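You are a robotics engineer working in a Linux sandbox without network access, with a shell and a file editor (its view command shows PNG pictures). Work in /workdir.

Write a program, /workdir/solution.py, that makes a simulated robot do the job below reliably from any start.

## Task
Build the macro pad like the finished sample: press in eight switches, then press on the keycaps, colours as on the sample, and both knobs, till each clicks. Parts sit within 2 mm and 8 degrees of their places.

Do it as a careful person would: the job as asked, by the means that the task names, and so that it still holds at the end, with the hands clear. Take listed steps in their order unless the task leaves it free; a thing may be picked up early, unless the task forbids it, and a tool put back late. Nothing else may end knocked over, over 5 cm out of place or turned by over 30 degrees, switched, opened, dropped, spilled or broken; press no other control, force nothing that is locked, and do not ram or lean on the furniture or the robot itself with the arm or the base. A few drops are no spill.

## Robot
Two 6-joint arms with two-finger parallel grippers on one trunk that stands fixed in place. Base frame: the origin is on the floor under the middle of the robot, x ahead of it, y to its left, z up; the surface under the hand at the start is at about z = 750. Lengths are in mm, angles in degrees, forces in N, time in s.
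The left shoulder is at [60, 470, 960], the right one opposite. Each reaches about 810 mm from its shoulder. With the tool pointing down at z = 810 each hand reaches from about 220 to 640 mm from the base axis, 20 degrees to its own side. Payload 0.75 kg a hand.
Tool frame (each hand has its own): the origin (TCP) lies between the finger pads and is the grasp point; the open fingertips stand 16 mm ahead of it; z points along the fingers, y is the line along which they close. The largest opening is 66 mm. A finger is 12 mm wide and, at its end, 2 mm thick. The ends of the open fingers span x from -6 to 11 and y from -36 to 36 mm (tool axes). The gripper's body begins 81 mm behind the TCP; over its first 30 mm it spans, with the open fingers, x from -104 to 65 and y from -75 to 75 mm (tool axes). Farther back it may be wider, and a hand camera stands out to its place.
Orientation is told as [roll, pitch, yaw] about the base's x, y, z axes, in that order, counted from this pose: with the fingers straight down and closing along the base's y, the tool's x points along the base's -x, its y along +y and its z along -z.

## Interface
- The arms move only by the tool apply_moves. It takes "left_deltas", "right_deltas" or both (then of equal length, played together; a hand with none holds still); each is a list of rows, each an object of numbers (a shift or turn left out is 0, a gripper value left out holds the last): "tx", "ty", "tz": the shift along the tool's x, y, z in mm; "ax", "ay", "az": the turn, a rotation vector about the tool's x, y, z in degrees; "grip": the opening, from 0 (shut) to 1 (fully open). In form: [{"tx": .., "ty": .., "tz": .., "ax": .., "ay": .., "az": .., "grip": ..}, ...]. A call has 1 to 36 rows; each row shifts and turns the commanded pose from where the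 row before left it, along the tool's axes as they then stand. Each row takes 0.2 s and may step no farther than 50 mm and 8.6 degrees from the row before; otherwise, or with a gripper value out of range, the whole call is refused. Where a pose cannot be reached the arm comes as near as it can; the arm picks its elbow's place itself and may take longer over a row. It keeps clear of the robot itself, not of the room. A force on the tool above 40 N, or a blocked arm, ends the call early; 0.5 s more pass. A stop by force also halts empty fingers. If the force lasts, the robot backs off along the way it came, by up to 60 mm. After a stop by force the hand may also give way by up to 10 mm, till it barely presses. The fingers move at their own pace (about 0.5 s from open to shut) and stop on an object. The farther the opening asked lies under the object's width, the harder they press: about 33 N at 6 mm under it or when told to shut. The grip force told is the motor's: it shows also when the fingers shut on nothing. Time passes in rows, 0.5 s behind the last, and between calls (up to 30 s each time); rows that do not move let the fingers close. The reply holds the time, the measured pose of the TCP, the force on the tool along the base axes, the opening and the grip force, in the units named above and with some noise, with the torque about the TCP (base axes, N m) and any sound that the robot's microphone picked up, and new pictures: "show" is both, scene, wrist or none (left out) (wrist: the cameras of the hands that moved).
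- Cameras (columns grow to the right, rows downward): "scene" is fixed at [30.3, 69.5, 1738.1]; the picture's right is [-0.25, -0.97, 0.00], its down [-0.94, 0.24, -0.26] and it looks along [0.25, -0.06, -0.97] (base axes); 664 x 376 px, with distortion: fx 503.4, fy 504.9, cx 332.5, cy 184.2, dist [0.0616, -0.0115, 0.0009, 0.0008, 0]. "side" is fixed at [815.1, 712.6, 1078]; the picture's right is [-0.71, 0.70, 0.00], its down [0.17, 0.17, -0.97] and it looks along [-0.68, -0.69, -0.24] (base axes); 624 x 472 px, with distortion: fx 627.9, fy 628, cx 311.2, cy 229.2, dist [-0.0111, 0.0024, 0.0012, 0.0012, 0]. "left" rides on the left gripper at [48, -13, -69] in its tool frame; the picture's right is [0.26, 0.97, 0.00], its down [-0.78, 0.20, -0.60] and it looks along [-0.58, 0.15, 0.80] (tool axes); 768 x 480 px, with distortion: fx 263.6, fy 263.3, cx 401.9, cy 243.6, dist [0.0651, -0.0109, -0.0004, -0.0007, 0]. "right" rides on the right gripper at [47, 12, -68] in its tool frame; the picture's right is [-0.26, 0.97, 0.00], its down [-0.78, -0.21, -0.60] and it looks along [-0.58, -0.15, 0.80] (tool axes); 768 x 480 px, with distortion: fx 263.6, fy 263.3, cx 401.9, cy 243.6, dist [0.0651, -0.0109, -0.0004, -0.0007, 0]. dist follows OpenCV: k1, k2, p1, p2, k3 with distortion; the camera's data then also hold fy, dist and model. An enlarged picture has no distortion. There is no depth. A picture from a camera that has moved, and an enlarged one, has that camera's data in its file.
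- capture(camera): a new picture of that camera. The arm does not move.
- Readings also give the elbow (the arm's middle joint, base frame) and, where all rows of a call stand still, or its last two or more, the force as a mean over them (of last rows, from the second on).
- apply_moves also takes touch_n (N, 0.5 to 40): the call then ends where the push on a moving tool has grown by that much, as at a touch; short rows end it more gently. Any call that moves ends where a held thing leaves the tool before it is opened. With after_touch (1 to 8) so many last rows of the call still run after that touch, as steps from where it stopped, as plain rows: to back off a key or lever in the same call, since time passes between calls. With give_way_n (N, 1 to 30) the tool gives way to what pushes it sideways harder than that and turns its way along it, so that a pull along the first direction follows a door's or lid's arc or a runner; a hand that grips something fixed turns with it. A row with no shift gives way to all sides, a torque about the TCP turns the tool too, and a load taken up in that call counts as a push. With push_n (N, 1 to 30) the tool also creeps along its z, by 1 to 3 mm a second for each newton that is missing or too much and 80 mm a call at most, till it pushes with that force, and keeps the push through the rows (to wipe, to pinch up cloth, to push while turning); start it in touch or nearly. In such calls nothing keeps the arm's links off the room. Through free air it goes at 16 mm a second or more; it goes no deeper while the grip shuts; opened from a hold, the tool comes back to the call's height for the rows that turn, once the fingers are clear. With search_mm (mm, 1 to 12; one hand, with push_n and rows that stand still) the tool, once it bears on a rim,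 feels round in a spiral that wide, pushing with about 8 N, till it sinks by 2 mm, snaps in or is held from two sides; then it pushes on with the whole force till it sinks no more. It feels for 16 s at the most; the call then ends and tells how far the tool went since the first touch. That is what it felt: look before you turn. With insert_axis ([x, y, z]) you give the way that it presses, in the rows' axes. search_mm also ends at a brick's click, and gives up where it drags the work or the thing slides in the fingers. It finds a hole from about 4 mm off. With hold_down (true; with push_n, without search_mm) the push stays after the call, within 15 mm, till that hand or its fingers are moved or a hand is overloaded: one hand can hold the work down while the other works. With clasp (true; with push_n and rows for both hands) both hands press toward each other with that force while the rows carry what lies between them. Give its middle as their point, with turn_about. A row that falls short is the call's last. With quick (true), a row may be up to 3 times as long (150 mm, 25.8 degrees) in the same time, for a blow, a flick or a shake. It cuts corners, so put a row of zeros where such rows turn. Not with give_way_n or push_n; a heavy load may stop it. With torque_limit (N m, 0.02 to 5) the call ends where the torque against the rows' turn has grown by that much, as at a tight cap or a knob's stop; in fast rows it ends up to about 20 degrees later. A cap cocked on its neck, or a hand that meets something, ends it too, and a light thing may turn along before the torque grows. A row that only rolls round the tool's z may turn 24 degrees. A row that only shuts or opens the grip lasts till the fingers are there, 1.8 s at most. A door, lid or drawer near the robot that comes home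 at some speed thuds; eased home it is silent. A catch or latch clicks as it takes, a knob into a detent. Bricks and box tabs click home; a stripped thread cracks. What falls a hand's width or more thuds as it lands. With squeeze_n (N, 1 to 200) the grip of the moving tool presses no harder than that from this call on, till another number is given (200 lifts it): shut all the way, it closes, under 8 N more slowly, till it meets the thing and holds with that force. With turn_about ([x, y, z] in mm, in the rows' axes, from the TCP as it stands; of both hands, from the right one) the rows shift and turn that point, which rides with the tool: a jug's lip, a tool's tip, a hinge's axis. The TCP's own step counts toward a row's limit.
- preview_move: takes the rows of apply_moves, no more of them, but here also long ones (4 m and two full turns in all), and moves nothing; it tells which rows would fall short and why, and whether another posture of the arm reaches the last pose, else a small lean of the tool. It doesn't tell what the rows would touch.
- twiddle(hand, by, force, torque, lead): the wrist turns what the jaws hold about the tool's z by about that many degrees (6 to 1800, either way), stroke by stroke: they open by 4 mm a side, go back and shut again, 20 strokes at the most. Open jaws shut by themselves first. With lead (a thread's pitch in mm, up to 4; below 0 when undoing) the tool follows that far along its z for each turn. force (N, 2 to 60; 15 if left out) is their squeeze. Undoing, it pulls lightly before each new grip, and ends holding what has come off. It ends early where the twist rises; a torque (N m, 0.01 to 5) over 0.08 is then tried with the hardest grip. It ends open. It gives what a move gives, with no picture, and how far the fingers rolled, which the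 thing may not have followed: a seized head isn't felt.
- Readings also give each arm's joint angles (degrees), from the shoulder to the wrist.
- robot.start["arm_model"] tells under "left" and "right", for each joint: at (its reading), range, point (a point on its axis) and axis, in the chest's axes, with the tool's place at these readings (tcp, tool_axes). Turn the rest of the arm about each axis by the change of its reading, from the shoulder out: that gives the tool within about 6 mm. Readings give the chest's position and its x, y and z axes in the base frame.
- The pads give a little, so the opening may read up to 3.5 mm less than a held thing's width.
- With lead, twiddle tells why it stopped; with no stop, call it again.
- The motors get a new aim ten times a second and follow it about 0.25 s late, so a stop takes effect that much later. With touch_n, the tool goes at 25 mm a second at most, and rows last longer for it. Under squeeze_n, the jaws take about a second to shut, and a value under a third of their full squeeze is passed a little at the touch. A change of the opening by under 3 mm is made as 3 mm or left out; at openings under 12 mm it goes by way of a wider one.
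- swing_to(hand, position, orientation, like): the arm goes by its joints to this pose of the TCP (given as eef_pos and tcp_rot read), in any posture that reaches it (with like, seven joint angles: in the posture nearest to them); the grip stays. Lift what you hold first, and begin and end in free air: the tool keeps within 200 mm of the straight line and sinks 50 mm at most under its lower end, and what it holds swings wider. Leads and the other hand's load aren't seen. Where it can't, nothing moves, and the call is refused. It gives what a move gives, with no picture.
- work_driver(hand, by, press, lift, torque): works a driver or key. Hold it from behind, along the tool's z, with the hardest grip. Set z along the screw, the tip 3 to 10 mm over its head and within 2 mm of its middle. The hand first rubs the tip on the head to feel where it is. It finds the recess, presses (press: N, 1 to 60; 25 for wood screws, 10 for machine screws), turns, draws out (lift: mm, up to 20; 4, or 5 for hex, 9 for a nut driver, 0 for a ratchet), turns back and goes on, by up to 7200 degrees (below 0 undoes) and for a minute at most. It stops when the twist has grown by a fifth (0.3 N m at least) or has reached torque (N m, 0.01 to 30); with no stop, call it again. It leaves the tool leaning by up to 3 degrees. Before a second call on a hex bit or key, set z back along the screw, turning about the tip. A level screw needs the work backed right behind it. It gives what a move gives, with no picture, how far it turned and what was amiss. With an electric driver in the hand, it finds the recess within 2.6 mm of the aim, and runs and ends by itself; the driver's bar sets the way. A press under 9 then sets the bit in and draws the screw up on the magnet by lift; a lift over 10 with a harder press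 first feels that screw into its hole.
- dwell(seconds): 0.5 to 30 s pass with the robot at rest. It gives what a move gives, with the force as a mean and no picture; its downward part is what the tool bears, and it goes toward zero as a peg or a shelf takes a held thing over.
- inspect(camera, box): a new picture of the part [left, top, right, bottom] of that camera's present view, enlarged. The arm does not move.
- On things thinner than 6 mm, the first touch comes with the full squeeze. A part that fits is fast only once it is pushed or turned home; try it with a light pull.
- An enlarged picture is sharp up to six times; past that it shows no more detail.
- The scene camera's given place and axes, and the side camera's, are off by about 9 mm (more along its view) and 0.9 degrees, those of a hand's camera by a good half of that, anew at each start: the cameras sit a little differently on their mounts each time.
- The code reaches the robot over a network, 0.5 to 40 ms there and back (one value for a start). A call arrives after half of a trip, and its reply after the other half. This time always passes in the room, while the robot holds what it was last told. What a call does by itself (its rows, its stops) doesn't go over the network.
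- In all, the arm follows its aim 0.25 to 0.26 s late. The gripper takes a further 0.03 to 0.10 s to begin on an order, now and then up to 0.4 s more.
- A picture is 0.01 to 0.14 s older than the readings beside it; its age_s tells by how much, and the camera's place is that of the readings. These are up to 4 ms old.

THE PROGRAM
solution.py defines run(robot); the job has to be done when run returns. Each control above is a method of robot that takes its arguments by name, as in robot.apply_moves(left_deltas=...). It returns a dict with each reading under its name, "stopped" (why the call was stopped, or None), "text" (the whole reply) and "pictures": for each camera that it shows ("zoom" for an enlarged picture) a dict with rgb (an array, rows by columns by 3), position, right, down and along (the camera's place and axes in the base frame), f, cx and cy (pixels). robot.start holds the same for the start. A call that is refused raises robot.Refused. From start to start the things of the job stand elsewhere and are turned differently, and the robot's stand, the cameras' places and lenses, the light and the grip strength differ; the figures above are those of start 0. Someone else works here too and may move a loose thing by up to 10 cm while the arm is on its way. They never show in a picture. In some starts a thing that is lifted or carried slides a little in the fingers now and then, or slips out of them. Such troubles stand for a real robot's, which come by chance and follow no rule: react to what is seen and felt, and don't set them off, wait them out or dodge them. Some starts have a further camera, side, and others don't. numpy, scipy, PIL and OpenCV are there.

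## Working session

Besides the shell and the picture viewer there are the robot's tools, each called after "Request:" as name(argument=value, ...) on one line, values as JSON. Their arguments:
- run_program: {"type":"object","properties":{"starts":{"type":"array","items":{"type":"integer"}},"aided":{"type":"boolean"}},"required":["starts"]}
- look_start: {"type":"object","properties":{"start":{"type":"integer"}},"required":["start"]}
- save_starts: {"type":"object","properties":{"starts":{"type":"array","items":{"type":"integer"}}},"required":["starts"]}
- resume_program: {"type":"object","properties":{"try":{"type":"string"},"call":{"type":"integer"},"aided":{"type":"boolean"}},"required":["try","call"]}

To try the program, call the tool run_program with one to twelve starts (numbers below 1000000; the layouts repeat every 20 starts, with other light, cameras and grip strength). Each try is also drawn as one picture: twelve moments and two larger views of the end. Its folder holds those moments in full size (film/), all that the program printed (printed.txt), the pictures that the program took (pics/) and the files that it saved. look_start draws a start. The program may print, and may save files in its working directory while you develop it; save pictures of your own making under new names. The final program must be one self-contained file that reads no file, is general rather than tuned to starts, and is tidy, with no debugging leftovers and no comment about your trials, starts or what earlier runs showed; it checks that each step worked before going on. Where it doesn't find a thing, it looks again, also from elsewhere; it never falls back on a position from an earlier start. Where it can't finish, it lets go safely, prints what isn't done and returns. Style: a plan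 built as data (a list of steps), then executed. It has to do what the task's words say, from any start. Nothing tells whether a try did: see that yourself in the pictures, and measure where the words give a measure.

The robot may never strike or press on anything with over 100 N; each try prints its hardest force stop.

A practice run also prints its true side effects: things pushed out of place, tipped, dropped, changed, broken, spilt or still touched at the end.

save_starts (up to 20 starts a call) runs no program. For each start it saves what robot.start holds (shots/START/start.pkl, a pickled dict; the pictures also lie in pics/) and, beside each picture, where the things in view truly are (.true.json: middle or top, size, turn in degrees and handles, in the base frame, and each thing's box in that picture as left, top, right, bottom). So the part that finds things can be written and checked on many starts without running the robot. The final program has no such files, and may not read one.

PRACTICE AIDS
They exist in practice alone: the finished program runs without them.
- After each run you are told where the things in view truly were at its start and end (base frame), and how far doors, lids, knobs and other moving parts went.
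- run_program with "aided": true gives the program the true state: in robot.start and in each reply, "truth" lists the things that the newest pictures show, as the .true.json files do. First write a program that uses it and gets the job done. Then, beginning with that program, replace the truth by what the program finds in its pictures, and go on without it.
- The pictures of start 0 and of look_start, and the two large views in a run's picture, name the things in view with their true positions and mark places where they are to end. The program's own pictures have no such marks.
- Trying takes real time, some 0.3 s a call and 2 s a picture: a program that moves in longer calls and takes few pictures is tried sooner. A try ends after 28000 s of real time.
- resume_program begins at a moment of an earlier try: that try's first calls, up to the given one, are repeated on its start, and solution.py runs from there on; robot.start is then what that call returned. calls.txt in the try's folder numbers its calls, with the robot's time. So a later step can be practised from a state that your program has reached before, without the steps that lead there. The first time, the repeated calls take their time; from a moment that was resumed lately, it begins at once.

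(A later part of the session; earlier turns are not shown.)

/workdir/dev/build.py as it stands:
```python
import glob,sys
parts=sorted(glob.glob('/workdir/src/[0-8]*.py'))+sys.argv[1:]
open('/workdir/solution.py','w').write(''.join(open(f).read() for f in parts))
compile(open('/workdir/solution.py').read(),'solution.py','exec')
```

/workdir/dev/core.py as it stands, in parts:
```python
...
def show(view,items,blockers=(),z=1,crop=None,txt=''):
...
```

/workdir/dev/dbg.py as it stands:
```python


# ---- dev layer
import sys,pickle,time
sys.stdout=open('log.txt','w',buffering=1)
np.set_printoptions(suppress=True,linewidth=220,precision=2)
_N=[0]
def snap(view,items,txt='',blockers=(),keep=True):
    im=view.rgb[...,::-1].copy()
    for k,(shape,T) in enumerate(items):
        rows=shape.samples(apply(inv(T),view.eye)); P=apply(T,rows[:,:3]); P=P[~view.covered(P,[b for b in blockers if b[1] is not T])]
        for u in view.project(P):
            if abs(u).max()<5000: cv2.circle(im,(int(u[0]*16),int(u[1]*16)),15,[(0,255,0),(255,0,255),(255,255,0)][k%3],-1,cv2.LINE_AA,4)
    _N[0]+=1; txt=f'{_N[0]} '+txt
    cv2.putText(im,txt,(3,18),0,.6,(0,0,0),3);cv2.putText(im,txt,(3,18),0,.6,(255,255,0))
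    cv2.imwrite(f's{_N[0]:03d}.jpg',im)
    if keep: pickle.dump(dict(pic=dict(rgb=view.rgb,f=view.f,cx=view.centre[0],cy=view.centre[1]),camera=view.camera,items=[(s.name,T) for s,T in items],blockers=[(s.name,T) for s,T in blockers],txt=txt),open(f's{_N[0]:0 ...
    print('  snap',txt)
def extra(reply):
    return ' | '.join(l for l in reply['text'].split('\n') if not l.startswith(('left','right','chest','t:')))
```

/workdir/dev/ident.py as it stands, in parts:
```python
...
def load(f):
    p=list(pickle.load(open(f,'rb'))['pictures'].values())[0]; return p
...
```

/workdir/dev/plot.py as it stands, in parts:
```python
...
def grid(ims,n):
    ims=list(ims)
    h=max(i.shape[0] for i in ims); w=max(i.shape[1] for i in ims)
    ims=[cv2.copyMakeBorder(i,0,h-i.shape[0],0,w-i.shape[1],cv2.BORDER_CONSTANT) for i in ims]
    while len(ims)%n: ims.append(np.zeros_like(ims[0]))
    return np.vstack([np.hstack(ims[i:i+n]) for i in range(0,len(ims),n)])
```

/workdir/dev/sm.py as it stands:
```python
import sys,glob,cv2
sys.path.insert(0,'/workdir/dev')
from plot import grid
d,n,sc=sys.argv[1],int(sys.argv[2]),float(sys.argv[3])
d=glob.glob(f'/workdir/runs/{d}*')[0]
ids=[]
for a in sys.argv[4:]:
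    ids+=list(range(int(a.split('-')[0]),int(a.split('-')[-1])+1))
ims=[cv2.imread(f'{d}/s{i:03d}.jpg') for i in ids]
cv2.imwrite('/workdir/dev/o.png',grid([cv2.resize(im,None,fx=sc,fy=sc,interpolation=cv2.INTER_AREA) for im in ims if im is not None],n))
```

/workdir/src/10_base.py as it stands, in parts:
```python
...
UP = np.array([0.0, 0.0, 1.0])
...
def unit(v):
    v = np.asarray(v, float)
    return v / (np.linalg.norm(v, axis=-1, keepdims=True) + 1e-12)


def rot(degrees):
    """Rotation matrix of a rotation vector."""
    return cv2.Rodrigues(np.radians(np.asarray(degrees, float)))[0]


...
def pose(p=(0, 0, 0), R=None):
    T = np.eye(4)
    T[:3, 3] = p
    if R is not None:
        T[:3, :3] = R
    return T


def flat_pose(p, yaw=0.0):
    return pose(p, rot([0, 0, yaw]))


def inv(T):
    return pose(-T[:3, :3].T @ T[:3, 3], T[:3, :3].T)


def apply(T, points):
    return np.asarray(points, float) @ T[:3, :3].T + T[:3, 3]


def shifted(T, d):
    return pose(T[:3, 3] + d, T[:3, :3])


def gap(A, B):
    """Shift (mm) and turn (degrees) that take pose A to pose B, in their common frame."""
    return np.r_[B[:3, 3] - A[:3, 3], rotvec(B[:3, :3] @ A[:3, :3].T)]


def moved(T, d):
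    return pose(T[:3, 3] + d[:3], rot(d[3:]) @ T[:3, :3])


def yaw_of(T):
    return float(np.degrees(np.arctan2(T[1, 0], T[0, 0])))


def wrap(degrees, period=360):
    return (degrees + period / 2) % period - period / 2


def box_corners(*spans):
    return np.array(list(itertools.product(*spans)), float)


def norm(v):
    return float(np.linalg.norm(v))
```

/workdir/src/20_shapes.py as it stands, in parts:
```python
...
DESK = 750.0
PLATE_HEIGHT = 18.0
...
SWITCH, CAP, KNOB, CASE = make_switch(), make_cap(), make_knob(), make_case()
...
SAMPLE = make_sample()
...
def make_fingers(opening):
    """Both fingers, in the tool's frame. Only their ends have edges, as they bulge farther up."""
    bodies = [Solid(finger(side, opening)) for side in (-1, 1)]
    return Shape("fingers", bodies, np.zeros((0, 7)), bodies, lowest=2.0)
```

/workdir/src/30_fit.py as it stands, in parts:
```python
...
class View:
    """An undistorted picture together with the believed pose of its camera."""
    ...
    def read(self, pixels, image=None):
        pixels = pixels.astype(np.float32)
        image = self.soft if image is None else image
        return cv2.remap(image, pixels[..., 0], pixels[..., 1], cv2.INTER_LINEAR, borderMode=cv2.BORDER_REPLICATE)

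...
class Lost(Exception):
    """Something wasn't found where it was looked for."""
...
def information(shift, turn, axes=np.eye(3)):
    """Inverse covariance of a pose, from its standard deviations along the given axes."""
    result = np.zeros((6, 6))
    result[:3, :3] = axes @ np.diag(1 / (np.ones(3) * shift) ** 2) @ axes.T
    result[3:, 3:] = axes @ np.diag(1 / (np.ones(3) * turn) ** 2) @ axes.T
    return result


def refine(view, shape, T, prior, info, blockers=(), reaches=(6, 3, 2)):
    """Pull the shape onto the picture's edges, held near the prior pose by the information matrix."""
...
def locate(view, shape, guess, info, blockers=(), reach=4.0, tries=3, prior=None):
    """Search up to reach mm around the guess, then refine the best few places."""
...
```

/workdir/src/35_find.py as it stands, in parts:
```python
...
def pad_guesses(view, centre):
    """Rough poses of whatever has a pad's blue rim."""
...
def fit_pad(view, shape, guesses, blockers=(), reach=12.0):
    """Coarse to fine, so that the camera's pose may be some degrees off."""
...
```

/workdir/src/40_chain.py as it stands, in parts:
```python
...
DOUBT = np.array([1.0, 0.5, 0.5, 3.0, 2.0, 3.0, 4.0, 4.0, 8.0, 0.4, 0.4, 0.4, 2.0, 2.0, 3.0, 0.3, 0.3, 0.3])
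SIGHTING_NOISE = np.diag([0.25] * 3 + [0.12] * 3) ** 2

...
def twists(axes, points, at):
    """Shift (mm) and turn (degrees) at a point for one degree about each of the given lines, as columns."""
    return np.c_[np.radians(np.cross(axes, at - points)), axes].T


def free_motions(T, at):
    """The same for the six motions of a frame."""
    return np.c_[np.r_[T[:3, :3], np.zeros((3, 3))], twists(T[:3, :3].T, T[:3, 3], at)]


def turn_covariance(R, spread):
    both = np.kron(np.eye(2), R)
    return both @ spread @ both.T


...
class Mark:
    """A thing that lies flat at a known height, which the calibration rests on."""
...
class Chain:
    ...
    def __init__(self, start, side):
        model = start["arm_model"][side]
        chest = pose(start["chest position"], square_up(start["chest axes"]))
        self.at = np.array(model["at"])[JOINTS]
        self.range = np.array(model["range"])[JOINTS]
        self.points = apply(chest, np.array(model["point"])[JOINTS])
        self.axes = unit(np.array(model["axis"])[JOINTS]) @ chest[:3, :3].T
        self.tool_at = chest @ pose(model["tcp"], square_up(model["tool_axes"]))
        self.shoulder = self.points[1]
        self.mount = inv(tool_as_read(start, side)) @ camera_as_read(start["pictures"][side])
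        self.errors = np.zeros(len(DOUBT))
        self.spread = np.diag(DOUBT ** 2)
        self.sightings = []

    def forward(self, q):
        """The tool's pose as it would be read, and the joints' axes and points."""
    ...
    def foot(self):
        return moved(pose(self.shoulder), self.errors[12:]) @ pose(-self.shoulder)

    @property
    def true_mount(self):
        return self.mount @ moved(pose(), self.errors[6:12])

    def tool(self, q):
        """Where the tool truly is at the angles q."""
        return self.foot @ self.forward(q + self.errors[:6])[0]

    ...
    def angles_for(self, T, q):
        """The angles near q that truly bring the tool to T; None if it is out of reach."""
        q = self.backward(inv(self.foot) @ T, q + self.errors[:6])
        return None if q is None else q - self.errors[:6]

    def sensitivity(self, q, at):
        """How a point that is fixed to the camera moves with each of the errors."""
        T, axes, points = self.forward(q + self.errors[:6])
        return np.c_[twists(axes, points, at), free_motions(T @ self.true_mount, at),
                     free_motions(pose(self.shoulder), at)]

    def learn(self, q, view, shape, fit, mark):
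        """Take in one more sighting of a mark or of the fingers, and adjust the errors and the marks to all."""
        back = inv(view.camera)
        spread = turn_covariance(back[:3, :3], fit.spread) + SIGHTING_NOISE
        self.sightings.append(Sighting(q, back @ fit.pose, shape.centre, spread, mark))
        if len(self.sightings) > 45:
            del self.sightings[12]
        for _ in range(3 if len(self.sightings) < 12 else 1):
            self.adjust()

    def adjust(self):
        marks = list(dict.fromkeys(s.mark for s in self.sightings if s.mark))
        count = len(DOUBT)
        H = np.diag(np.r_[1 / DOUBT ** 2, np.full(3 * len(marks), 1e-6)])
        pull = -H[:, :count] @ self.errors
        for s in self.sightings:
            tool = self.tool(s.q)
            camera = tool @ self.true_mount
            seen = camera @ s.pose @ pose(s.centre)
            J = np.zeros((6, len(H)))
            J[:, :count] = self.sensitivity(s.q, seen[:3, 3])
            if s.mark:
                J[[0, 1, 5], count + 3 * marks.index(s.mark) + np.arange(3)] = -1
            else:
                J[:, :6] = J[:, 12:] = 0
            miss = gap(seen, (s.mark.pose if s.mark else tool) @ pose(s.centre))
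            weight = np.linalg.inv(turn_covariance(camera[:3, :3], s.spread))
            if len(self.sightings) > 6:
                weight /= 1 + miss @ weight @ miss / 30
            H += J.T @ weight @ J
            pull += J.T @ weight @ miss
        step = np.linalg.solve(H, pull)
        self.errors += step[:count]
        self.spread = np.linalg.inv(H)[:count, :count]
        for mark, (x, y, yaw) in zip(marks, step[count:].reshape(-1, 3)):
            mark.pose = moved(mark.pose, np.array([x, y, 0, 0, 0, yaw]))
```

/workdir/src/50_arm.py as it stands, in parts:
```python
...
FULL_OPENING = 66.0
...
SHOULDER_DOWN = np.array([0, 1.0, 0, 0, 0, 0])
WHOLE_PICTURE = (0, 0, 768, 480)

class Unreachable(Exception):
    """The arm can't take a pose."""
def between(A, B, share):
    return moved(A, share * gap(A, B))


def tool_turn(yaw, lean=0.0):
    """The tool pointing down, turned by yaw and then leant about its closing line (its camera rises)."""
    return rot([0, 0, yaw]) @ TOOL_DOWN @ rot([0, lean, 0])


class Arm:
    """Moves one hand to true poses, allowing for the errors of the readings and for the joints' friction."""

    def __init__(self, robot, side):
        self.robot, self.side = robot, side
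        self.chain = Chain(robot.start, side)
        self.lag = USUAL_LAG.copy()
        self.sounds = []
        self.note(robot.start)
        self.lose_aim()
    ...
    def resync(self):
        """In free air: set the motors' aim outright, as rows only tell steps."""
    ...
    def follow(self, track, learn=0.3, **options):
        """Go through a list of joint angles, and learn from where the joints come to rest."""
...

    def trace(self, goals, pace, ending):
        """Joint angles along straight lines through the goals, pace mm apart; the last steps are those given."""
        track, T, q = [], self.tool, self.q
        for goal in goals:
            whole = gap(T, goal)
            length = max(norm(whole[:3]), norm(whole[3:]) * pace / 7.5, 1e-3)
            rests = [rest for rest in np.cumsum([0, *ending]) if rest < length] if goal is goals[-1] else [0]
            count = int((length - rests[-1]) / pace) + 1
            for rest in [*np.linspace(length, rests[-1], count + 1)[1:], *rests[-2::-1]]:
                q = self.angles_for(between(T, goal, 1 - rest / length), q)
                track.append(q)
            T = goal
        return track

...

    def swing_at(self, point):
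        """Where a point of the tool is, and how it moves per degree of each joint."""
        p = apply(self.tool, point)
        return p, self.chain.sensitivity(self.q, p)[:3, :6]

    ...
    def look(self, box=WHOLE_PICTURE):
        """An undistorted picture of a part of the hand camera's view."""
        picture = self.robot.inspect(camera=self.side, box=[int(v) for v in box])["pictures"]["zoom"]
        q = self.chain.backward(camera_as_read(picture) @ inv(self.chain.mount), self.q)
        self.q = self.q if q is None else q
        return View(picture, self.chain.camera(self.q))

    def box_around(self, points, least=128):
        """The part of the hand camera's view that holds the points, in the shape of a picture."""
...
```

View /workdir/dev/o.png

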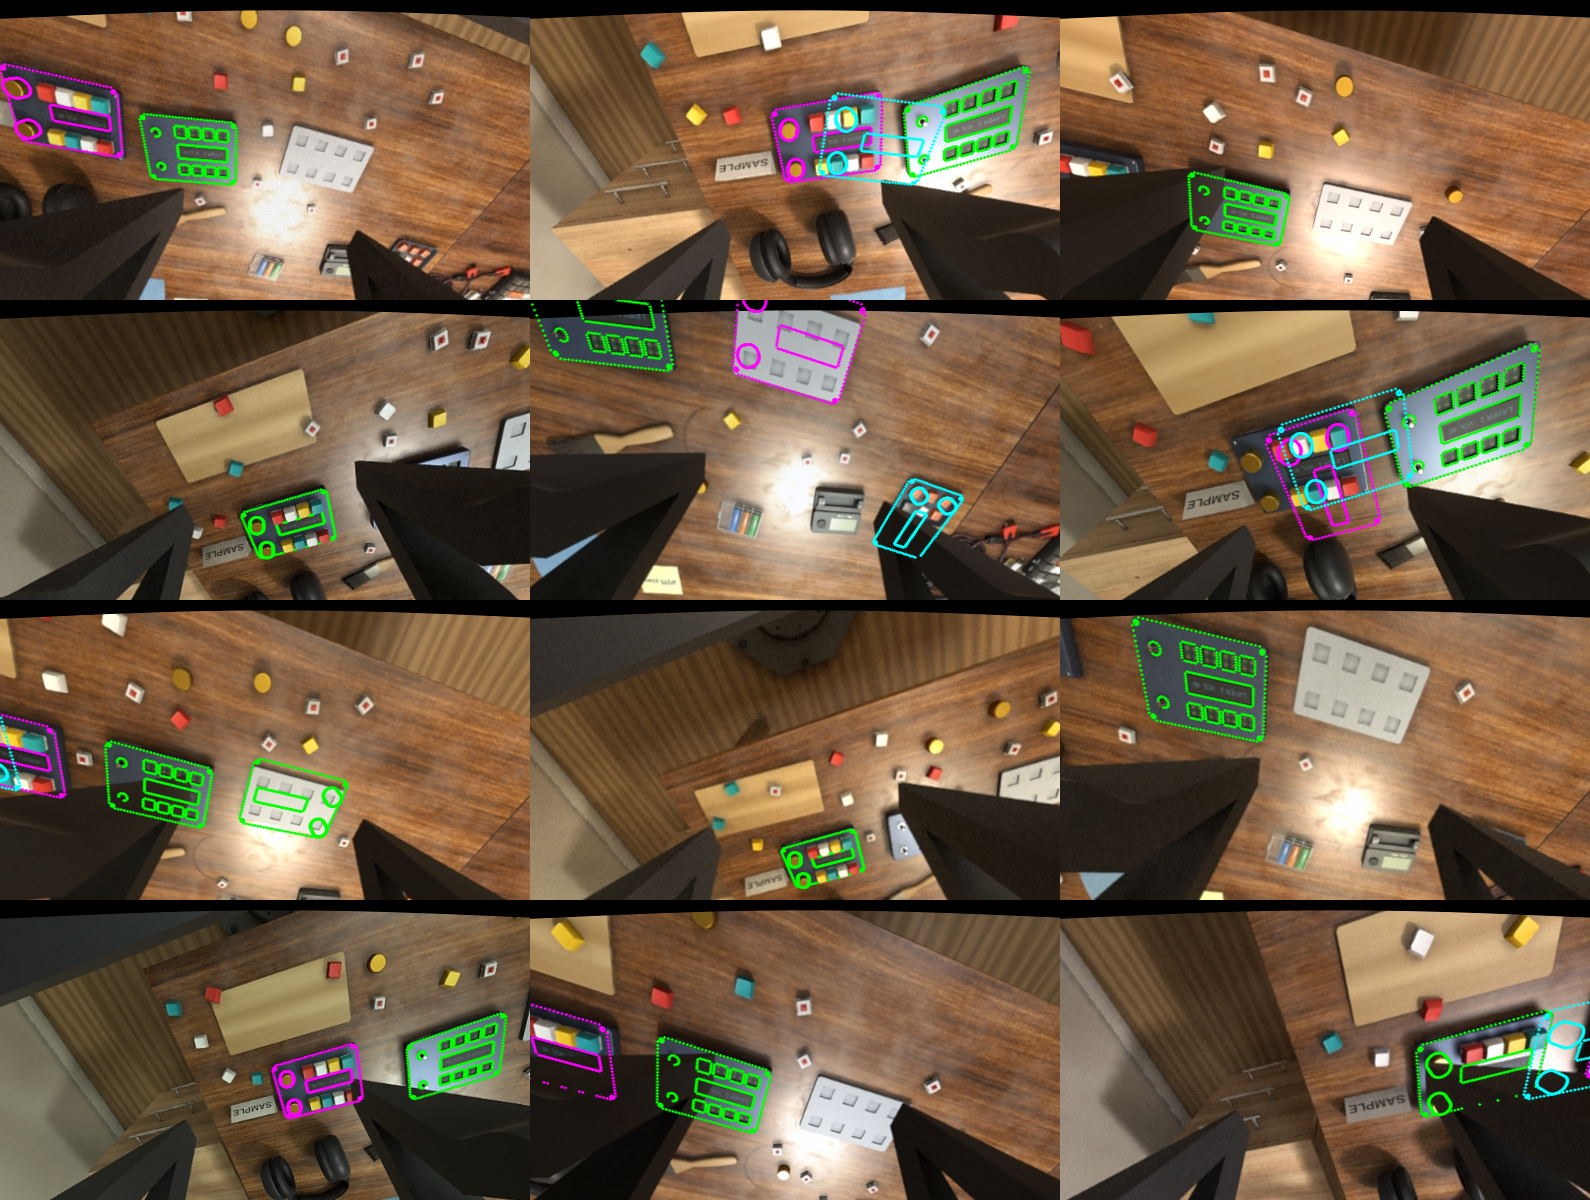

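```bash
cd /workdir; python3 - <<'E'
s=open('src/40_chain.py').read()
s=s.replace('''        self.errors = np.zeros(len(DOUBT))
        self.spread = np.diag(DOUBT ** 2)
        self.sightings = []
''','''        self.forget()

    def forget(self):
        self.errors = np.zeros(len(DOUBT))
        self.spread = np.diag(DOUBT ** 2)
        self.frame = pose()  # a level shift and turn that makes this arm's places agree with the other arm's
        self.sightings = []
''')
s=s.replace('''        return moved(pose(self.shoulder), self.errors[12:]) @ pose(-self.shoulder)
''','''        return self.frame @ moved(pose(self.shoulder), self.errors[12:]) @ pose(-self.shoulder)
''')
s=s.replace('''        T, axes, points = self.forward(q + self.errors[:6])
        return np.c_[twists(axes, points, at), free_motions(T @ self.true_mount, at),
                     free_motions(pose(self.shoulder), at)]
''','''        T, axes, points = self.forward(q + self.errors[:6])
        foot = self.foot
        return np.c_[twists(axes @ foot[:3, :3].T, apply(foot, points), at),
                     free_motions(foot @ T @ self.true_mount, at), free_motions(self.frame @ pose(self.shoulder), at)]

    def stretch(self, T):
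        """How far the wrist is from the shoulder if the tool is at T."""
        return norm(apply(inv(self.foot) @ T @ inv(self.tool_at), self.points[5]) - self.shoulder)

    def heading(self, point):
        """The direction from the shoulder to a point, seen from above."""
        return float(np.degrees(np.arctan2(point[1] - self.shoulder[1], point[0] - self.shoulder[0])))

    def posture(self, T):
        """The elbow-up angles that truly bring the tool to T, well within the joints' ranges; else None."""
        if not NEAREST < self.stretch(T) < FARTHEST:
            return None
        q = self.at.copy()
        swing = wrap(self.heading(T[:3, 3]) - self.heading(self.tool_at[:3, 3]))
        q[0] += swing * self.axes[0, 2]
        q[5] += wrap(yaw_of(T) - yaw_of(self.tool_at) - swing) * self.axes[5, 2]
        q = self.angles_for(T, q)
        if q is None:
            return None
        q[5] = wrap(q[5])
        return q if np.all((q > self.range[:, 0] + 8) & (q < self.range[:, 1] - 8)) and q[4] > 20 else None

    def align(self, own, other):
        """Take on the frame in which a mark, seen here at one pose, has the other."""
        change = other @ inv(own)
        self.frame = change @ self.frame
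        for mark in {s.mark for s in self.sightings if s.mark}:
            mark.pose = change @ mark.pose
''')
s=s.replace('''SIGHTING_NOISE =''','''NEAREST, FARTHEST = 190.0, 590.0  # the useful distances of the wrist from the shoulder
SIGHTING_NOISE =''')
s=s.replace('''        for _ in range(3 if len(self.sightings) < 12 else 1):
            self.adjust()

    def adjust(self):
''','''        for _ in range(3 if len(self.sightings) < 12 else 1):
            self.misfit = self.adjust()

    def adjust(self):
        """One step of least squares; returns by how many standard deviations the worst sighting was off."""
''')
s=s.replace('''        pull = -H[:, :count] @ self.errors
''','''        pull, worst = -H[:, :count] @ self.errors, 0.0
''')
s=s.replace('''            if len(self.sightings) > 6:
''','''            worst = max(worst, miss @ weight @ miss)
            if len(self.sightings) > 8:
''')
s=s.replace('''            mark.pose = moved(mark.pose, np.array([x, y, 0, 0, 0, yaw]))
''','''            mark.pose = moved(mark.pose, np.array([x, y, 0, 0, 0, yaw]))
        return np.sqrt(worst)
''')
s=s.replace('''        self.sightings = []

    def forward''','''        self.sightings, self.misfit = [], 0.0

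    def forward''')
open('src/40_chain.py','w').write(s)

s=open('src/50_arm.py').read()
old=s[s.index('    def trace(self'):s.index('    def swing_at')]
new='''    def trace(self, q, goals, pace, ending=()):
        """Joint angles along straight lines through the goals, pace mm apart; the last steps are those given."""
        track, T = [], self.chain.tool(q)
        for goal in goals:
            whole = gap(T, goal)
            length = max(norm(whole[:3]), norm(whole[3:]) * pace / 7.5, 1e-3)
            rests = [rest for rest in np.cumsum([0, *ending]) if rest < length] if goal is goals[-1] else [0]
            count = int((length - rests[-1]) / pace) + 1
            for rest in [*np.linspace(length, rests[-1], count + 1)[1:], *rests[-2::-1]]:
                q = self.angles_for(between(T, goal, 1 - rest / length), q)
                track.append(q)
            T = goal
        return track

    def go(self, *goals, pace=40.0, fine=False, **options):
        """Go along straight lines; a fine move ends slowly."""
        track = self.trace(self.q, goals, pace, (3, 3, 3, 6) if fine else (5,))
        return self.follow(track, 0.6 if fine else 0.25, **options)

    def raised(self, q, height):
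        """The angles that have the tool straight above where it is at q, at the height or as near as can be."""
        T = self.chain.tool(q)
        for rise in np.arange(height - T[2, 3], 0, -15):
            if self.chain.stretch(shifted(T, rise * UP)) < FARTHEST + 8:
                higher = self.chain.angles_for(shifted(T, rise * UP), q)
                if higher is not None:
                    return higher
        return q

    def travel(self, q, height, pace=40.0, **options):
        """Go to the angles q: up to the height, across by the joints, and down."""
        if self.adrift:
            self.resync()
        up, over = self.raised(self.q, height), self.raised(q, height)
        track = [] if up is self.q else self.trace(self.q, [self.chain.tool(up)], pace)
        sweep = [self.chain.tool(up + share * (over - up)) for share in np.linspace(0, 1, 9)]
        length = sum(max(norm(gap(A, B)[:3]), norm(gap(A, B)[3:]) * pace / 7.5) for A, B in zip(sweep, sweep[1:]))
        shares = np.linspace(0, 1, int(length / pace) + 2)[1:]
        if over is q and length > 10:
            shares = np.r_[shares * (1 - 5 / length), 1]
        track += [self.raised(up + share * (over - up), height) for share in shares]
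        if over is not q:
            track += self.trace(over, [self.chain.tool(q)], pace, (5,))
        return self.follow(track, 0.25, **options)

    def viewpoint(self, target, distance, turn=0.0, lean=0.0, aside=0.0):
        """Angles at which the camera sees the target from that distance, a little beyond the fingertips.

        The turn is counted from the arm's own direction, and the tool leans outward as far as the reach demands.
        """
        eye = self.chain.true_mount[:3, 3]
        sight = eye + distance * unit([-0.25, -0.05 * np.sign(eye[1]), 1])
        outward = rot([0, 0, self.chain.heading(target)])
        for more in (0, 6, -6, 12, -12, 18, 24, 30, 36, 42, 48):
            R = outward @ rot([aside, -lean - more, 0]) @ tool_turn(turn)
            T = pose(target - R @ sight, R)
            q = self.chain.posture(T)
            if q is not None and clear_of_stand(T, FULL_OPENING) > 0:
                return q
        raise Unreachable(f"the {self.side} hand can't look at {np.round(target)}")

'''
s=s.replace(old,new)
s=s.replace('''class Arm:
''','''def hand_points(opening):
    """Points that span the gripper's body, its camera and the bulges of its fingers, in the tool's frame."""
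    return np.vstack([box_corners((-104, 65), (-75, 75), (-81,)), box_corners((36, 64), (-26, 26), (-58,)),
                      box_corners((-22, 20), (-opening / 2 - 36, opening / 2 + 36), (-46,)),
                      box_corners((-6, 11), (-opening / 2 - 3, opening / 2 + 3), (16,))])


def clear_of_stand(T, opening):
    """How far the hand stays from the slab that the arms stand on."""
    points = apply(T, hand_points(opening))
    return np.maximum(points[:, 0] - STAND_FRONT, points[:, 2] - STAND_TOP).min()


class Arm:
''')
s=s.replace('''WHOLE_PICTURE =''','''STAND_FRONT, STAND_TOP = 186.0, 826.0
WHOLE_PICTURE =''')
open('src/50_arm.py','w').write(s)
E
cat > dev/exp7.py <<'E'
HIGH=DESK+130
def keep(arm,view,tag,centre):
    _K[0]+=1
    cv2.imwrite(f'v{_K[0]:02d}.png',view.rgb[...,::-1])
    pickle.dump(dict(f=view.f,cx=view.centre[0],cy=view.centre[1],camera=view.camera,tool=arm.tool,opening=arm.opening,side=arm.side,tag=tag,centre=centre),open(f'v{_K[0]:02d}.pkl','wb'))
_K=[0]
def hand(arm): return [(make_fingers(arm.opening),arm.tool)]
def park(arm):
    arm.travel(arm.chain.posture(pose([300,np.sign(arm.chain.shoulder[1])*470,1000],tool_turn(0))),HIGH,grip=66)
def around(arm,shape,T,grow):
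    return arm.look(arm.box_around(apply(T,shape.centre+(shape.corners-shape.centre)*grow)))
def flat(T): return flat_pose([*T[:2,3],DESK+PLATE_HEIGHT],yaw_of(T))
def find_pads(arm,marks):
    s=np.sign(arm.chain.shoulder[1])
    for x,y in ((420,60*s),(420,-150*s),(420,260*s),(300,0),(560,0)):
        c=np.array([x,y,DESK]); arm.travel(arm.viewpoint(c,330,-arm.chain.heading(c)*.6),HIGH); v=arm.look()
        for g in pad_guesses(v,c):
            if any(norm(m.pose[:2,3]-g[:2,3])<80 for m in marks.values()): continue
            try:
                z=around(arm,CASE,g,1.5)
                fs={sh:fit_pad(z,sh,[g,g@flat_pose([0,0,0],180)],hand(arm)) for sh in (CASE,SAMPLE)}
            except Lost: continue
            sh=max(fs,key=lambda k:fs[k].score); f=fs[sh]
            print('pad',arm.side,sh.name,[round(f.score,2) for f in fs.values()],f.count,f.pose[:3,3],yaw_of(f.pose)); snap(z,[(sh,f.pose)],f'{sh.name} {f.score:.2f}',keep=False)
            if f.score>.45 and sh not in marks:
                marks[sh]=Mark(flat(f.pose)); arm.chain.learn(arm.q,z,sh,f,marks[sh])
                if len(marks)==2: return
    raise Lost('pads')
def see_pad(arm,sh,mark):
    v=around(arm,sh,mark.pose,1.25); f=fit_pad(v,sh,[mark.pose],hand(arm))
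    g=gap(mark.pose,f.pose)
    if f.score>.4: arm.chain.learn(arm.q,v,sh,f,mark)
    print('see',arm.side,sh.name,round(f.score,2),f.count,g,'misfit',round(arm.chain.misfit,1),'t',arm.reply['t']); snap(v,[(sh,f.pose)],f'{sh.name} {f.score:.2f}',keep=False)
    if sh is SAMPLE: keep(arm,v,'sample',f.pose)
def calibrate(arm):
    marks={}; find_pads(arm,marks)
    near,far=sorted(marks,key=lambda sh:norm(marks[sh].pose[:3,3]-arm.chain.shoulder))
    for i,(sh,d,turn,lean,aside) in enumerate(((far,220,0,0,0),(near,170,-50,0,8),(near,200,-15,12,-8),(near,160,30,-10,0),(near,180,90,0,8))):
        try: q=arm.viewpoint(marks[sh].pose[:3,3],d,turn*np.sign(arm.chain.shoulder[1]),lean,aside)
        except Unreachable as e: print(e); continue
        arm.travel(q,DESK+110,grip=66 if i<4 else 20); see_pad(arm,sh,marks[sh])
    F=make_fingers(arm.opening); v=arm.look([274,130,530,290]); T=arm.tool; info=information(6,.4)
    f=locate(v,F,T,info,reach=9,tries=4); f=refine(v,F,f.pose,f.pose,info); arm.chain.learn(arm.q,v,F,f,None)
    print('fingers',round(f.score,2),f.count,gap(pose(),inv(T)@f.pose),'misfit',arm.chain.misfit,'\n errors',arm.chain.errors,'\n spread',np.sqrt(np.diag(arm.chain.spread))); snap(v,[(F,f.pose)],f'fingers {f.score:.2f}',keep=False)
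    return marks
def survey(arm,ys):
    s=np.sign(arm.chain.shoulder[1])
    for j,y in enumerate(ys):
        for x in (285,455,625)[::(-1)**j]:
            c=np.array([x,y,DESK+10])
            try: q=arm.viewpoint(c,330,-arm.chain.heading(c)+15*s,-8)
            except Unreachable as e: print(e); continue
            r=arm.travel(q,HIGH,grip=66); print('survey',c,arm.tool[:3,3],gap(arm.chain.tool(q),arm.tool)[:3],r['t'],r['stopped'])
            keep(arm,arm.look(arm.box_around(c+box_corners((-95,95),(-155,155),(0,)))),'survey',c)
def run(robot):
    L,R=Arm(robot,'left'),Arm(robot,'right')
    park(L); mr=calibrate(R); park(R); ml=calibrate(L)
    R.chain.align(mr[SAMPLE].pose,ml[SAMPLE].pose)
    print('MARKS',{k.name:(m.pose[:3,3],yaw_of(m.pose)) for k,m in ml.items()},'right case',gap(ml[CASE].pose,mr[CASE].pose),'frame',gap(pose(),R.chain.frame))
    pickle.dump({k.name:m.pose for k,m in ml.items()},open('marks.pkl','wb'))
    survey(L,(0,270,540)); park(L); survey(R,(-270,))
E
python3 dev/build.py dev/dbg.py dev/exp7.py
```

```text
(no output)
```

Request:
run_program(starts=[1,15])

```text
start 1: the program ran to its end; ended at 66 s after 65 calls; force stops 0; side effects: none; picture: runs/016_start1/film.png
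truly, at the start (base frame, mm): macro pad case middle [505.0, 42.0, 765.0], turned -92.0 degrees; key switch middle [609.0, 232.0, 758.0], turned -176.0 degrees; red blank keycap middle [468.0, -247.0, 755.0], turned -120.0 degrees; key switch middle [596.0, -29.0, 758.0], turned -116.0 degrees; white blank keycap middle [474.0, -292.0, 755.0], turned 139.0 degrees; key switch middle [422.0, 10.0, 758.0], turned -102.0 degrees; teal blank keycap middle [420.0, -297.0, 755.0], turned 58.0 degrees; key switch middle [332.0, 64.0, 758.0], turned -79.0 degrees; yellow blank keycap middle [414.0, 69.0, 755.0], turned -178.0 degrees; key switch middle [604.0, 112.0, 758.0], turned -44.0 degrees; teal blank keycap middle [395.0, -191.0, 760.0], turned 143.0 degrees; key switch middle [375.0, -83.0, 763.0], turned 36.0 degrees; yellow blank keycap middle [376.0, 156.0, 755.0], turned 47.0 degrees; key switch middle [484.0, 322.0, 758.0], turned 123.0 degrees; white blank keycap middle [385.0, 7.0, 755.0], turned 132.0 degrees; key switch middle [345.0, 105.0, 758.0], turned 170.0 degrees
truly, at the end (base frame, mm): macro pad case middle [505.0, 42.0, 765.0], turned -92.0 degrees; key switch middle [609.0, 232.0, 758.0], turned -176.0 degrees; red blank keycap middle [468.0, -247.0, 755.0], turned -120.0 degrees; key switch middle [596.0, -29.0, 758.0], turned -116.0 degrees; white blank keycap middle [474.0, -292.0, 755.0], turned 139.0 degrees; key switch middle [422.0, 10.0, 758.0], turned -102.0 degrees; teal blank keycap middle [420.0, -297.0, 755.0], turned 58.0 degrees; key switch middle [332.0, 64.0, 758.0], turned -79.0 degrees; yellow blank keycap middle [414.0, 69.0, 755.0], turned -178.0 degrees; key switch middle [604.0, 112.0, 758.0], turned -44.0 degrees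; teal blank keycap middle [395.0, -191.0, 760.0], turned 143.0 degrees; key switch middle [375.0, -83.0, 763.0], turned 36.0 degrees; yellow blank keycap middle [376.0, 156.0, 755.0], turned 47.0 degrees; key switch middle [484.0, 322.0, 758.0], turned 123.0 degrees; white blank keycap middle [385.0, 7.0, 755.0], turned 132.0 degrees; key switch middle [345.0, 105.0, 758.0], turned 170.0 degrees

start 15: the program ran to its end; ended at 64 s after 62 calls; force stops 0; side effects: none; picture: runs/016_start15/film.png
truly, at the start (base frame, mm): macro pad case middle [516.0, 142.0, 765.0], turned -99.0 degrees; key switch middle [545.0, 323.0, 758.0], turned -177.0 degrees; red blank keycap middle [430.0, 49.0, 755.0], turned 99.0 degrees; key switch middle [699.0, 213.0, 758.0], turned 159.0 degrees; white blank keycap middle [414.0, 126.0, 755.0], turned 70.0 degrees; key switch middle [362.0, 126.0, 758.0], turned 23.0 degrees; teal blank keycap middle [381.0, 70.0, 755.0], turned -98.0 degrees; key switch middle [384.0, 290.0, 758.0], turned 30.0 degrees; yellow blank keycap middle [467.0, -189.0, 755.0], turned 30.0 degrees; key switch middle [480.0, 462.0, 758.0], turned -120.0 degrees; teal blank keycap middle [415.0, -204.0, 755.0], turned -122.0 degrees; key switch middle [337.0, 163.0, 758.0], turned 18.0 degrees; yellow blank keycap middle [374.0, -133.0, 760.0], turned 167.0 degrees; key switch middle [343.0, 299.0, 758.0], turned -111.0 degrees; white blank keycap middle [351.0, 205.0, 755.0], turned -88.0 degrees; key switch middle [650.0, 312.0, 758.0], turned -18.0 degrees
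truly, at the end (base frame, mm): macro pad case middle [516.0, 142.0, 765.0], turned -99.0 degrees; key switch middle [545.0, 323.0, 758.0], turned -177.0 degrees; red blank keycap middle [430.0, 49.0, 755.0], turned 99.0 degrees; key switch middle [699.0, 213.0, 758.0], turned 159.0 degrees; white blank keycap middle [414.0, 126.0, 755.0], turned 70.0 degrees; key switch middle [362.0, 126.0, 758.0], turned 23.0 degrees; teal blank keycap middle [381.0, 70.0, 755.0], turned -98.0 degrees; key switch middle [384.0, 290.0, 758.0], turned 30.0 degrees; yellow blank keycap middle [467.0, -189.0, 755.0], turned 30.0 degrees; key switch middle [480.0, 462.0, 758.0], turned -120.0 degrees; teal blank keycap middle [415.0, -204.0, 755.0], turned -122.0 degrees; key switch middle [337.0, 163.0, 758.0], turned 18.0 degrees; yellow blank keycap middle [374.0, -133.0, 760.0], turned 167.0 degrees; key switch middle [343.0, 299.0, 758.0], turned -111.0 degrees; white blank keycap middle [351.0, 205.0, 755.0], turned -88.0 degrees; key switch middle [650.0, 312.0, 758.0], turned -18.0 degrees
```

```bash
cd /workdir; for f in $(ls -d runs/* | tail -2); do echo $f; grep -v snap $f/log.txt | cut -c1-240; cat $f/printed.txt | tail -5; done
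```

```text
runs/016_start1
pad right sample [0.19, 0.63] 350 [ 501.33 -154.64  757.08] -87.40701914142264
pad right case [0.43, 0.22] 355 [504.32  24.92 768.63] -89.17593531125827
pad right sample [0.13, 0.17] 399 [493.74 -44.03 787.05] -88.82013455461998
pad right case [0.72, 0.39] 344 [515.16  44.15 768.9 ] -89.52116350267062
see right case 0.76 434 [-0.33  0.22  0.63 -0.11  0.29 -0.01] misfit 1.1 t 10.4
see right sample 0.74 313 [ 0.37 -1.04  1.1   0.53 -0.1   0.01] misfit 1.4 t 12.4
see right sample 0.65 370 [ 0.62 -0.22 -0.93  0.21 -0.68 -0.07] misfit 2.7 t 14.7
see right sample 0.75 383 [-0.12  0.29  0.07  0.17  0.24 -0.08] misfit 2.9 t 17.3
see right sample 0.78 305 [-0.79  0.34 -0.41  0.26 -0.06 -0.02] misfit 3.0 t 20.2
fingers 0.83 86 [ 0.55  0.15  0.72 -0.16 -0.12  0.07] misfit 2.9305614049038105 
 errors [ 0.    0.14 -0.63 -0.73 -2.37  2.82  0.49  5.77 -6.11  0.16  0.03 -0.08  0.   -0.    1.12  0.04  0.31  0.  ] 
 spread [1.   0.26 0.19 0.09 0.2  0.22 0.31 0.28 0.28 0.08 0.13 0.13 2.   2.   1.38 0.13 0.17 0.3 ]
pad left case [0.81, 0.31] 434 [494.05  38.45 777.37] -90.95040778044743
pad left sample [0.16, 0.65] 337 [ 506.18 -140.68  766.37] -89.06729530884829
see left sample 0.65 319 [-3.    0.82 -0.28  0.07  0.15  0.05] misfit 0.8 t 31.2
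see left case 0.71 398 [-1.07  1.31 -0.35 -0.09 -0.02 -0.07] misfit 0.9 t 33.7
see left case 0.6 426 [-0.48 -0.04 -0.15 -0.11  0.48 -0.02] misfit 1.8 t 35.7
see left case 0.77 430 [-0.54 -1.36 -0.3  -0.05  0.19 -0.  ] misfit 2.0 t 37.8
see left case 0.75 396 [-0.12 -1.23  0.16 -0.56 -0.07  0.  ] misfit 2.5 t 40.6
fingers 0.89 86 [ 0.54 -0.22 -0.61 -0.01 -0.08 -0.14] misfit 2.5823458326278472 
 errors [-0.   -0.24 -0.18 -1.79 -0.1  -0.18  1.53 -2.18 12.96  0.07 -0.06  0.13 -0.   -0.    0.64  0.26  0.31  0.  ] 
 spread [1.   0.3  0.3  0.06 0.17 0.21 0.28 0.25 0.24 0.07 0.12 0.13 2.   2.   1.28 0.16 0.16 0.3 ]
MARKS {'case': (array([510.54,  46.23, 768.  ]), -91.12959917364664), 'sample': (array([ 510.3 , -142.56,  768.  ]), -89.37767995061289)} right case [-0.58 -1.53  0.    0.    0.    0.15] frame [-6.18 -4.54  0.    0.    0.    0.9 ]
survey [285.   0. 760.] [ 254.24  -23.97 1020.01] [ 0.12 -0.21 -1.68] 43.4 None
survey [455.   0. 760.] [ 391.89   19.24 1011.8 ] [ 0.85  0.07 -4.21] 45.0 None
survey [625.   0. 760.] [498.66  62.89 980.81] [ 1.45  1.05 -2.45] 46.4 None
survey [625. 270. 760.] [ 572.5   259.39 1017.78] [-0.52 -1.17 -1.47] 48.4 None
survey [455. 270. 760.] [ 454.51  236.67 1023.76] [ 1.63 -1.24  1.15] 50.1 None
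survey [285. 270. 760.] [ 277.67  230.35 1025.89] [0.16 0.18 4.44] 51.9 None
survey [285. 540. 760.] [ 283.08  534.7  1028.43] [-2.24 -0.71  3.89] 54.5 None
survey [455. 540. 760.] [ 455.7   531.15 1026.53] [-0.71  0.25  2.11] 56.4 None
survey [625. 540. 760.] [ 573.53  522.5  1019.41] [1.39 0.25 0.78] 57.8 None
survey [ 285. -270.  760.] [ 278.27 -235.21 1002.92] [-0.89  0.9   0.66] 62.3 None
survey [ 455. -270.  760.] [ 453.5  -243.86 1001.98] [-0.62 -0.57 -1.24] 64.1 None
survey [ 625. -270.  760.] [ 576.69 -266.47  998.26] [-1.24 -2.24 -1.79] 65.7 None
runs/016_start15
pad right sample [0.37, 0.64] 400 [519.4  -30.94 764.67] -88.67204775768985
pad right case [0.74, 0.25] 434 [505.32 142.16 769.04] -97.53538089685473
the right hand can't look at [505. 141. 768.]
see right sample 0.7 369 [ 0.11  5.36 -0.09  0.61  0.18  0.01] misfit 1.9 t 10.8
see right sample 0.61 371 [ 0.05 -0.47  0.83 -0.22 -0.72  0.06] misfit 3.6 t 12.9
see right sample 0.65 372 [-0.09 -0.12  0.55  0.03  0.17  0.14] misfit 3.5 t 15.3
see right sample 0.73 370 [-0.   -0.5   0.61  0.21  0.19 -0.14] misfit 3.4 t 18.2
fingers 0.82 86 [ 0.96 -0.07 -1.39 -0.08  0.04 -0.  ] misfit 3.5876949913705736 
 errors [ -0.01  -0.11   0.09   0.83   2.62   1.03   0.77  -1.3  -11.15   0.48   0.23   0.12   0.    -0.     1.92  -0.1    0.06  -0.  ] 
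 spread [1.   0.31 0.32 0.09 0.21 0.25 0.35 0.29 0.29 0.09 0.15 0.14 2.   2.   1.37 0.17 0.17 0.3 ]
pad left case [0.72, 0.21] 412 [502.04 136.56 758.22] -95.21998764886622
pad left sample [0.17, 0.28] 121 [515.48 -42.98 766.06] -90.86057459886914
pad left sample [0.27, 0.73] 320 [507.29 -29.71 765.27] -86.67955191729874
see left sample 0.52 373 [ 0.66 -2.81 -2.89 -1.65 -0.45  0.31] misfit 4.3 t 29.5
see left case 0.79 412 [ 0.1  -3.11  0.69  1.68  0.3  -0.05] misfit 6.4 t 31.8
see left case 0.65 434 [ 0.64 -0.3   1.22  0.18  0.21 -0.06] misfit 6.8 t 33.8
see left case 0.84 405 [ 0.09  0.64  0.04 -0.17  0.22 -0.  ] misfit 7.0 t 36.2
see left case 0.81 363 [-0.81  0.49 -0.13 -0.71 -0.51 -0.13] misfit 7.4 t 39.0
fingers 0.87 86 [-0.81  0.02  1.29  0.14  0.02 -0.12] misfit 7.802211096876302 
 errors [-0.04 -0.39  0.   -3.35  0.5  -2.34  2.19  2.   -2.28  0.14 -0.06  0.17  0.    0.   -0.81  0.26  0.26  0.  ] 
 spread [1.   0.24 0.18 0.08 0.18 0.23 0.3  0.28 0.27 0.08 0.13 0.13 2.   2.   1.35 0.12 0.16 0.3 ]
MARKS {'case': (array([521.65, 153.77, 768.  ]), -97.4447356494377), 'sample': (array([512.41, -34.49, 768.  ]), -88.60100281979862)} right case [-1.28 -0.61  0.    0.    0.    0.39] frame [19.9   0.11  0.    0.    0.    1.04]
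survey [285.   0. 760.] [ 258.95  -21.68 1006.75] [ 0.38 -0.63 -0.49] 41.9 None
survey [455.   0. 760.] [ 397.72   20.71 1000.31] [ 0.43  1.21 -1.69] 43.5 None
survey [625.   0. 760.] [506.5   60.85 968.51] [-0.37  0.97 -2.99] 45.1 None
survey [625. 270. 760.] [ 579.54  260.84 1004.1 ] [ 0.91 -1.63 -0.98] 47.0 None
survey [455. 270. 760.] [ 454.69  239.92 1009.33] [-1.04 -1.18  1.46] 48.6 None
survey [285. 270. 760.] [ 280.33  232.59 1012.38] [-0.35 -1.19  5.51] 50.4 None
survey [285. 540. 760.] [ 286.16  537.75 1013.52] [-1.85  0.69  4.01] 53.1 None
survey [455. 540. 760.] [ 456.97  532.05 1010.62] [-2.07 -0.75  1.21] 54.9 None
survey [625. 540. 760.] [ 576.73  524.77 1005.05] [-1.06  0.15  0.5 ] 56.4 None
survey [ 285. -270.  760.] [ 285.67 -240.31 1003.39] [-0.9   0.18  1.28] 60.8 None
survey [ 455. -270.  760.] [ 460.74 -247.35 1001.97] [-0.78  0.33 -0.83] 62.5 None
survey [ 625. -270.  760.] [ 586.39 -268.3   999.01] [ 1.06  0.35 -1.64] 64.1 None
```

```bash
cd /workdir; python3 dev/sm.py 016_start15 4 0.5 1-16
```

```text
(no output)
```

View /workdir/dev/o.png

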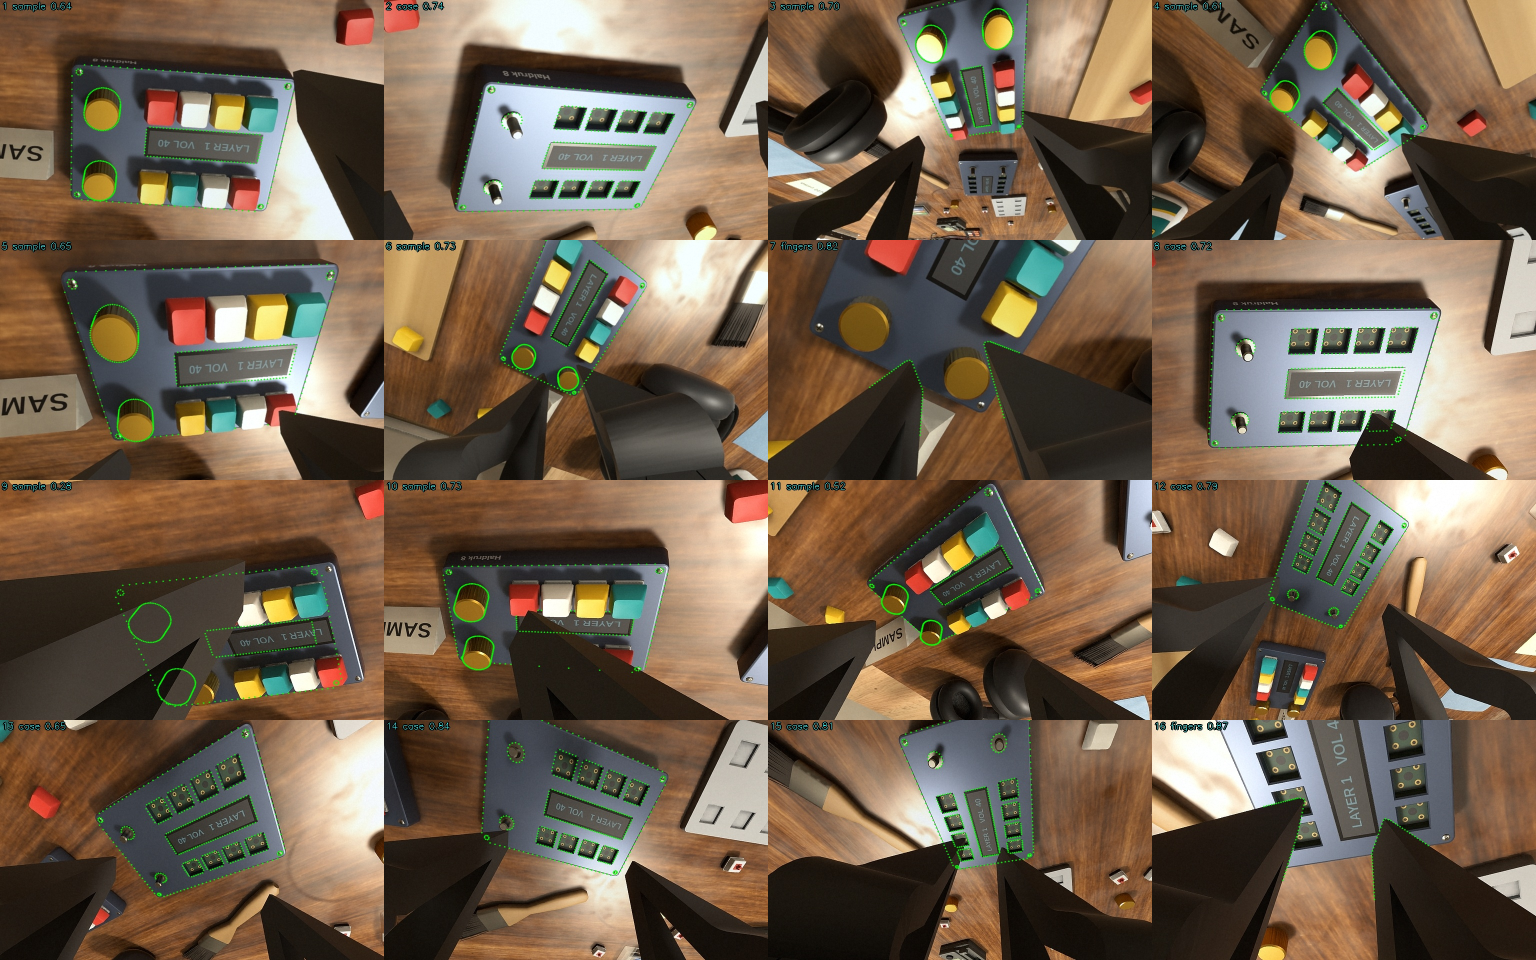

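```bash
cd /workdir; python3 - <<'E'
s=open('src/40_chain.py').read()
s=s.replace("spread = turn_covariance(back[:3, :3], fit.spread) + SIGHTING_NOISE","spread = 3 * turn_covariance(back[:3, :3], fit.spread) + SIGHTING_NOISE")
s=s.replace("            if len(self.sightings) > 8:\n                weight /= 1 + miss @ weight @ miss / 30","            if len(self.sightings) > 4 and s.mark:\n                weight /= 1 + miss @ weight @ miss / 20")
open('src/40_chain.py','w').write(s)
E
cd dev; cat > sv.py <<'E'
from core import *
def views(run,tag='survey'):
    out=[]
    for f in sorted(glob.glob(f'/workdir/runs/{run}/v*.pkl')):
        d=pickle.load(open(f,'rb'))
        if d['tag']!=tag: continue
        d['rgb']=cv2.imread(f[:-3]+'png')[...,::-1].copy(); v=View(d,d['camera']); v.d=d; out.append(v)
    return out
if __name__=='__main__':
    cv2.imwrite('o.png',grid([show(v,[],z=.55,txt=str(v.d['centre'])) for v in views(sys.argv[1])],4))
E
python3 sv.py 016_start15
```

```text
(no output)
```

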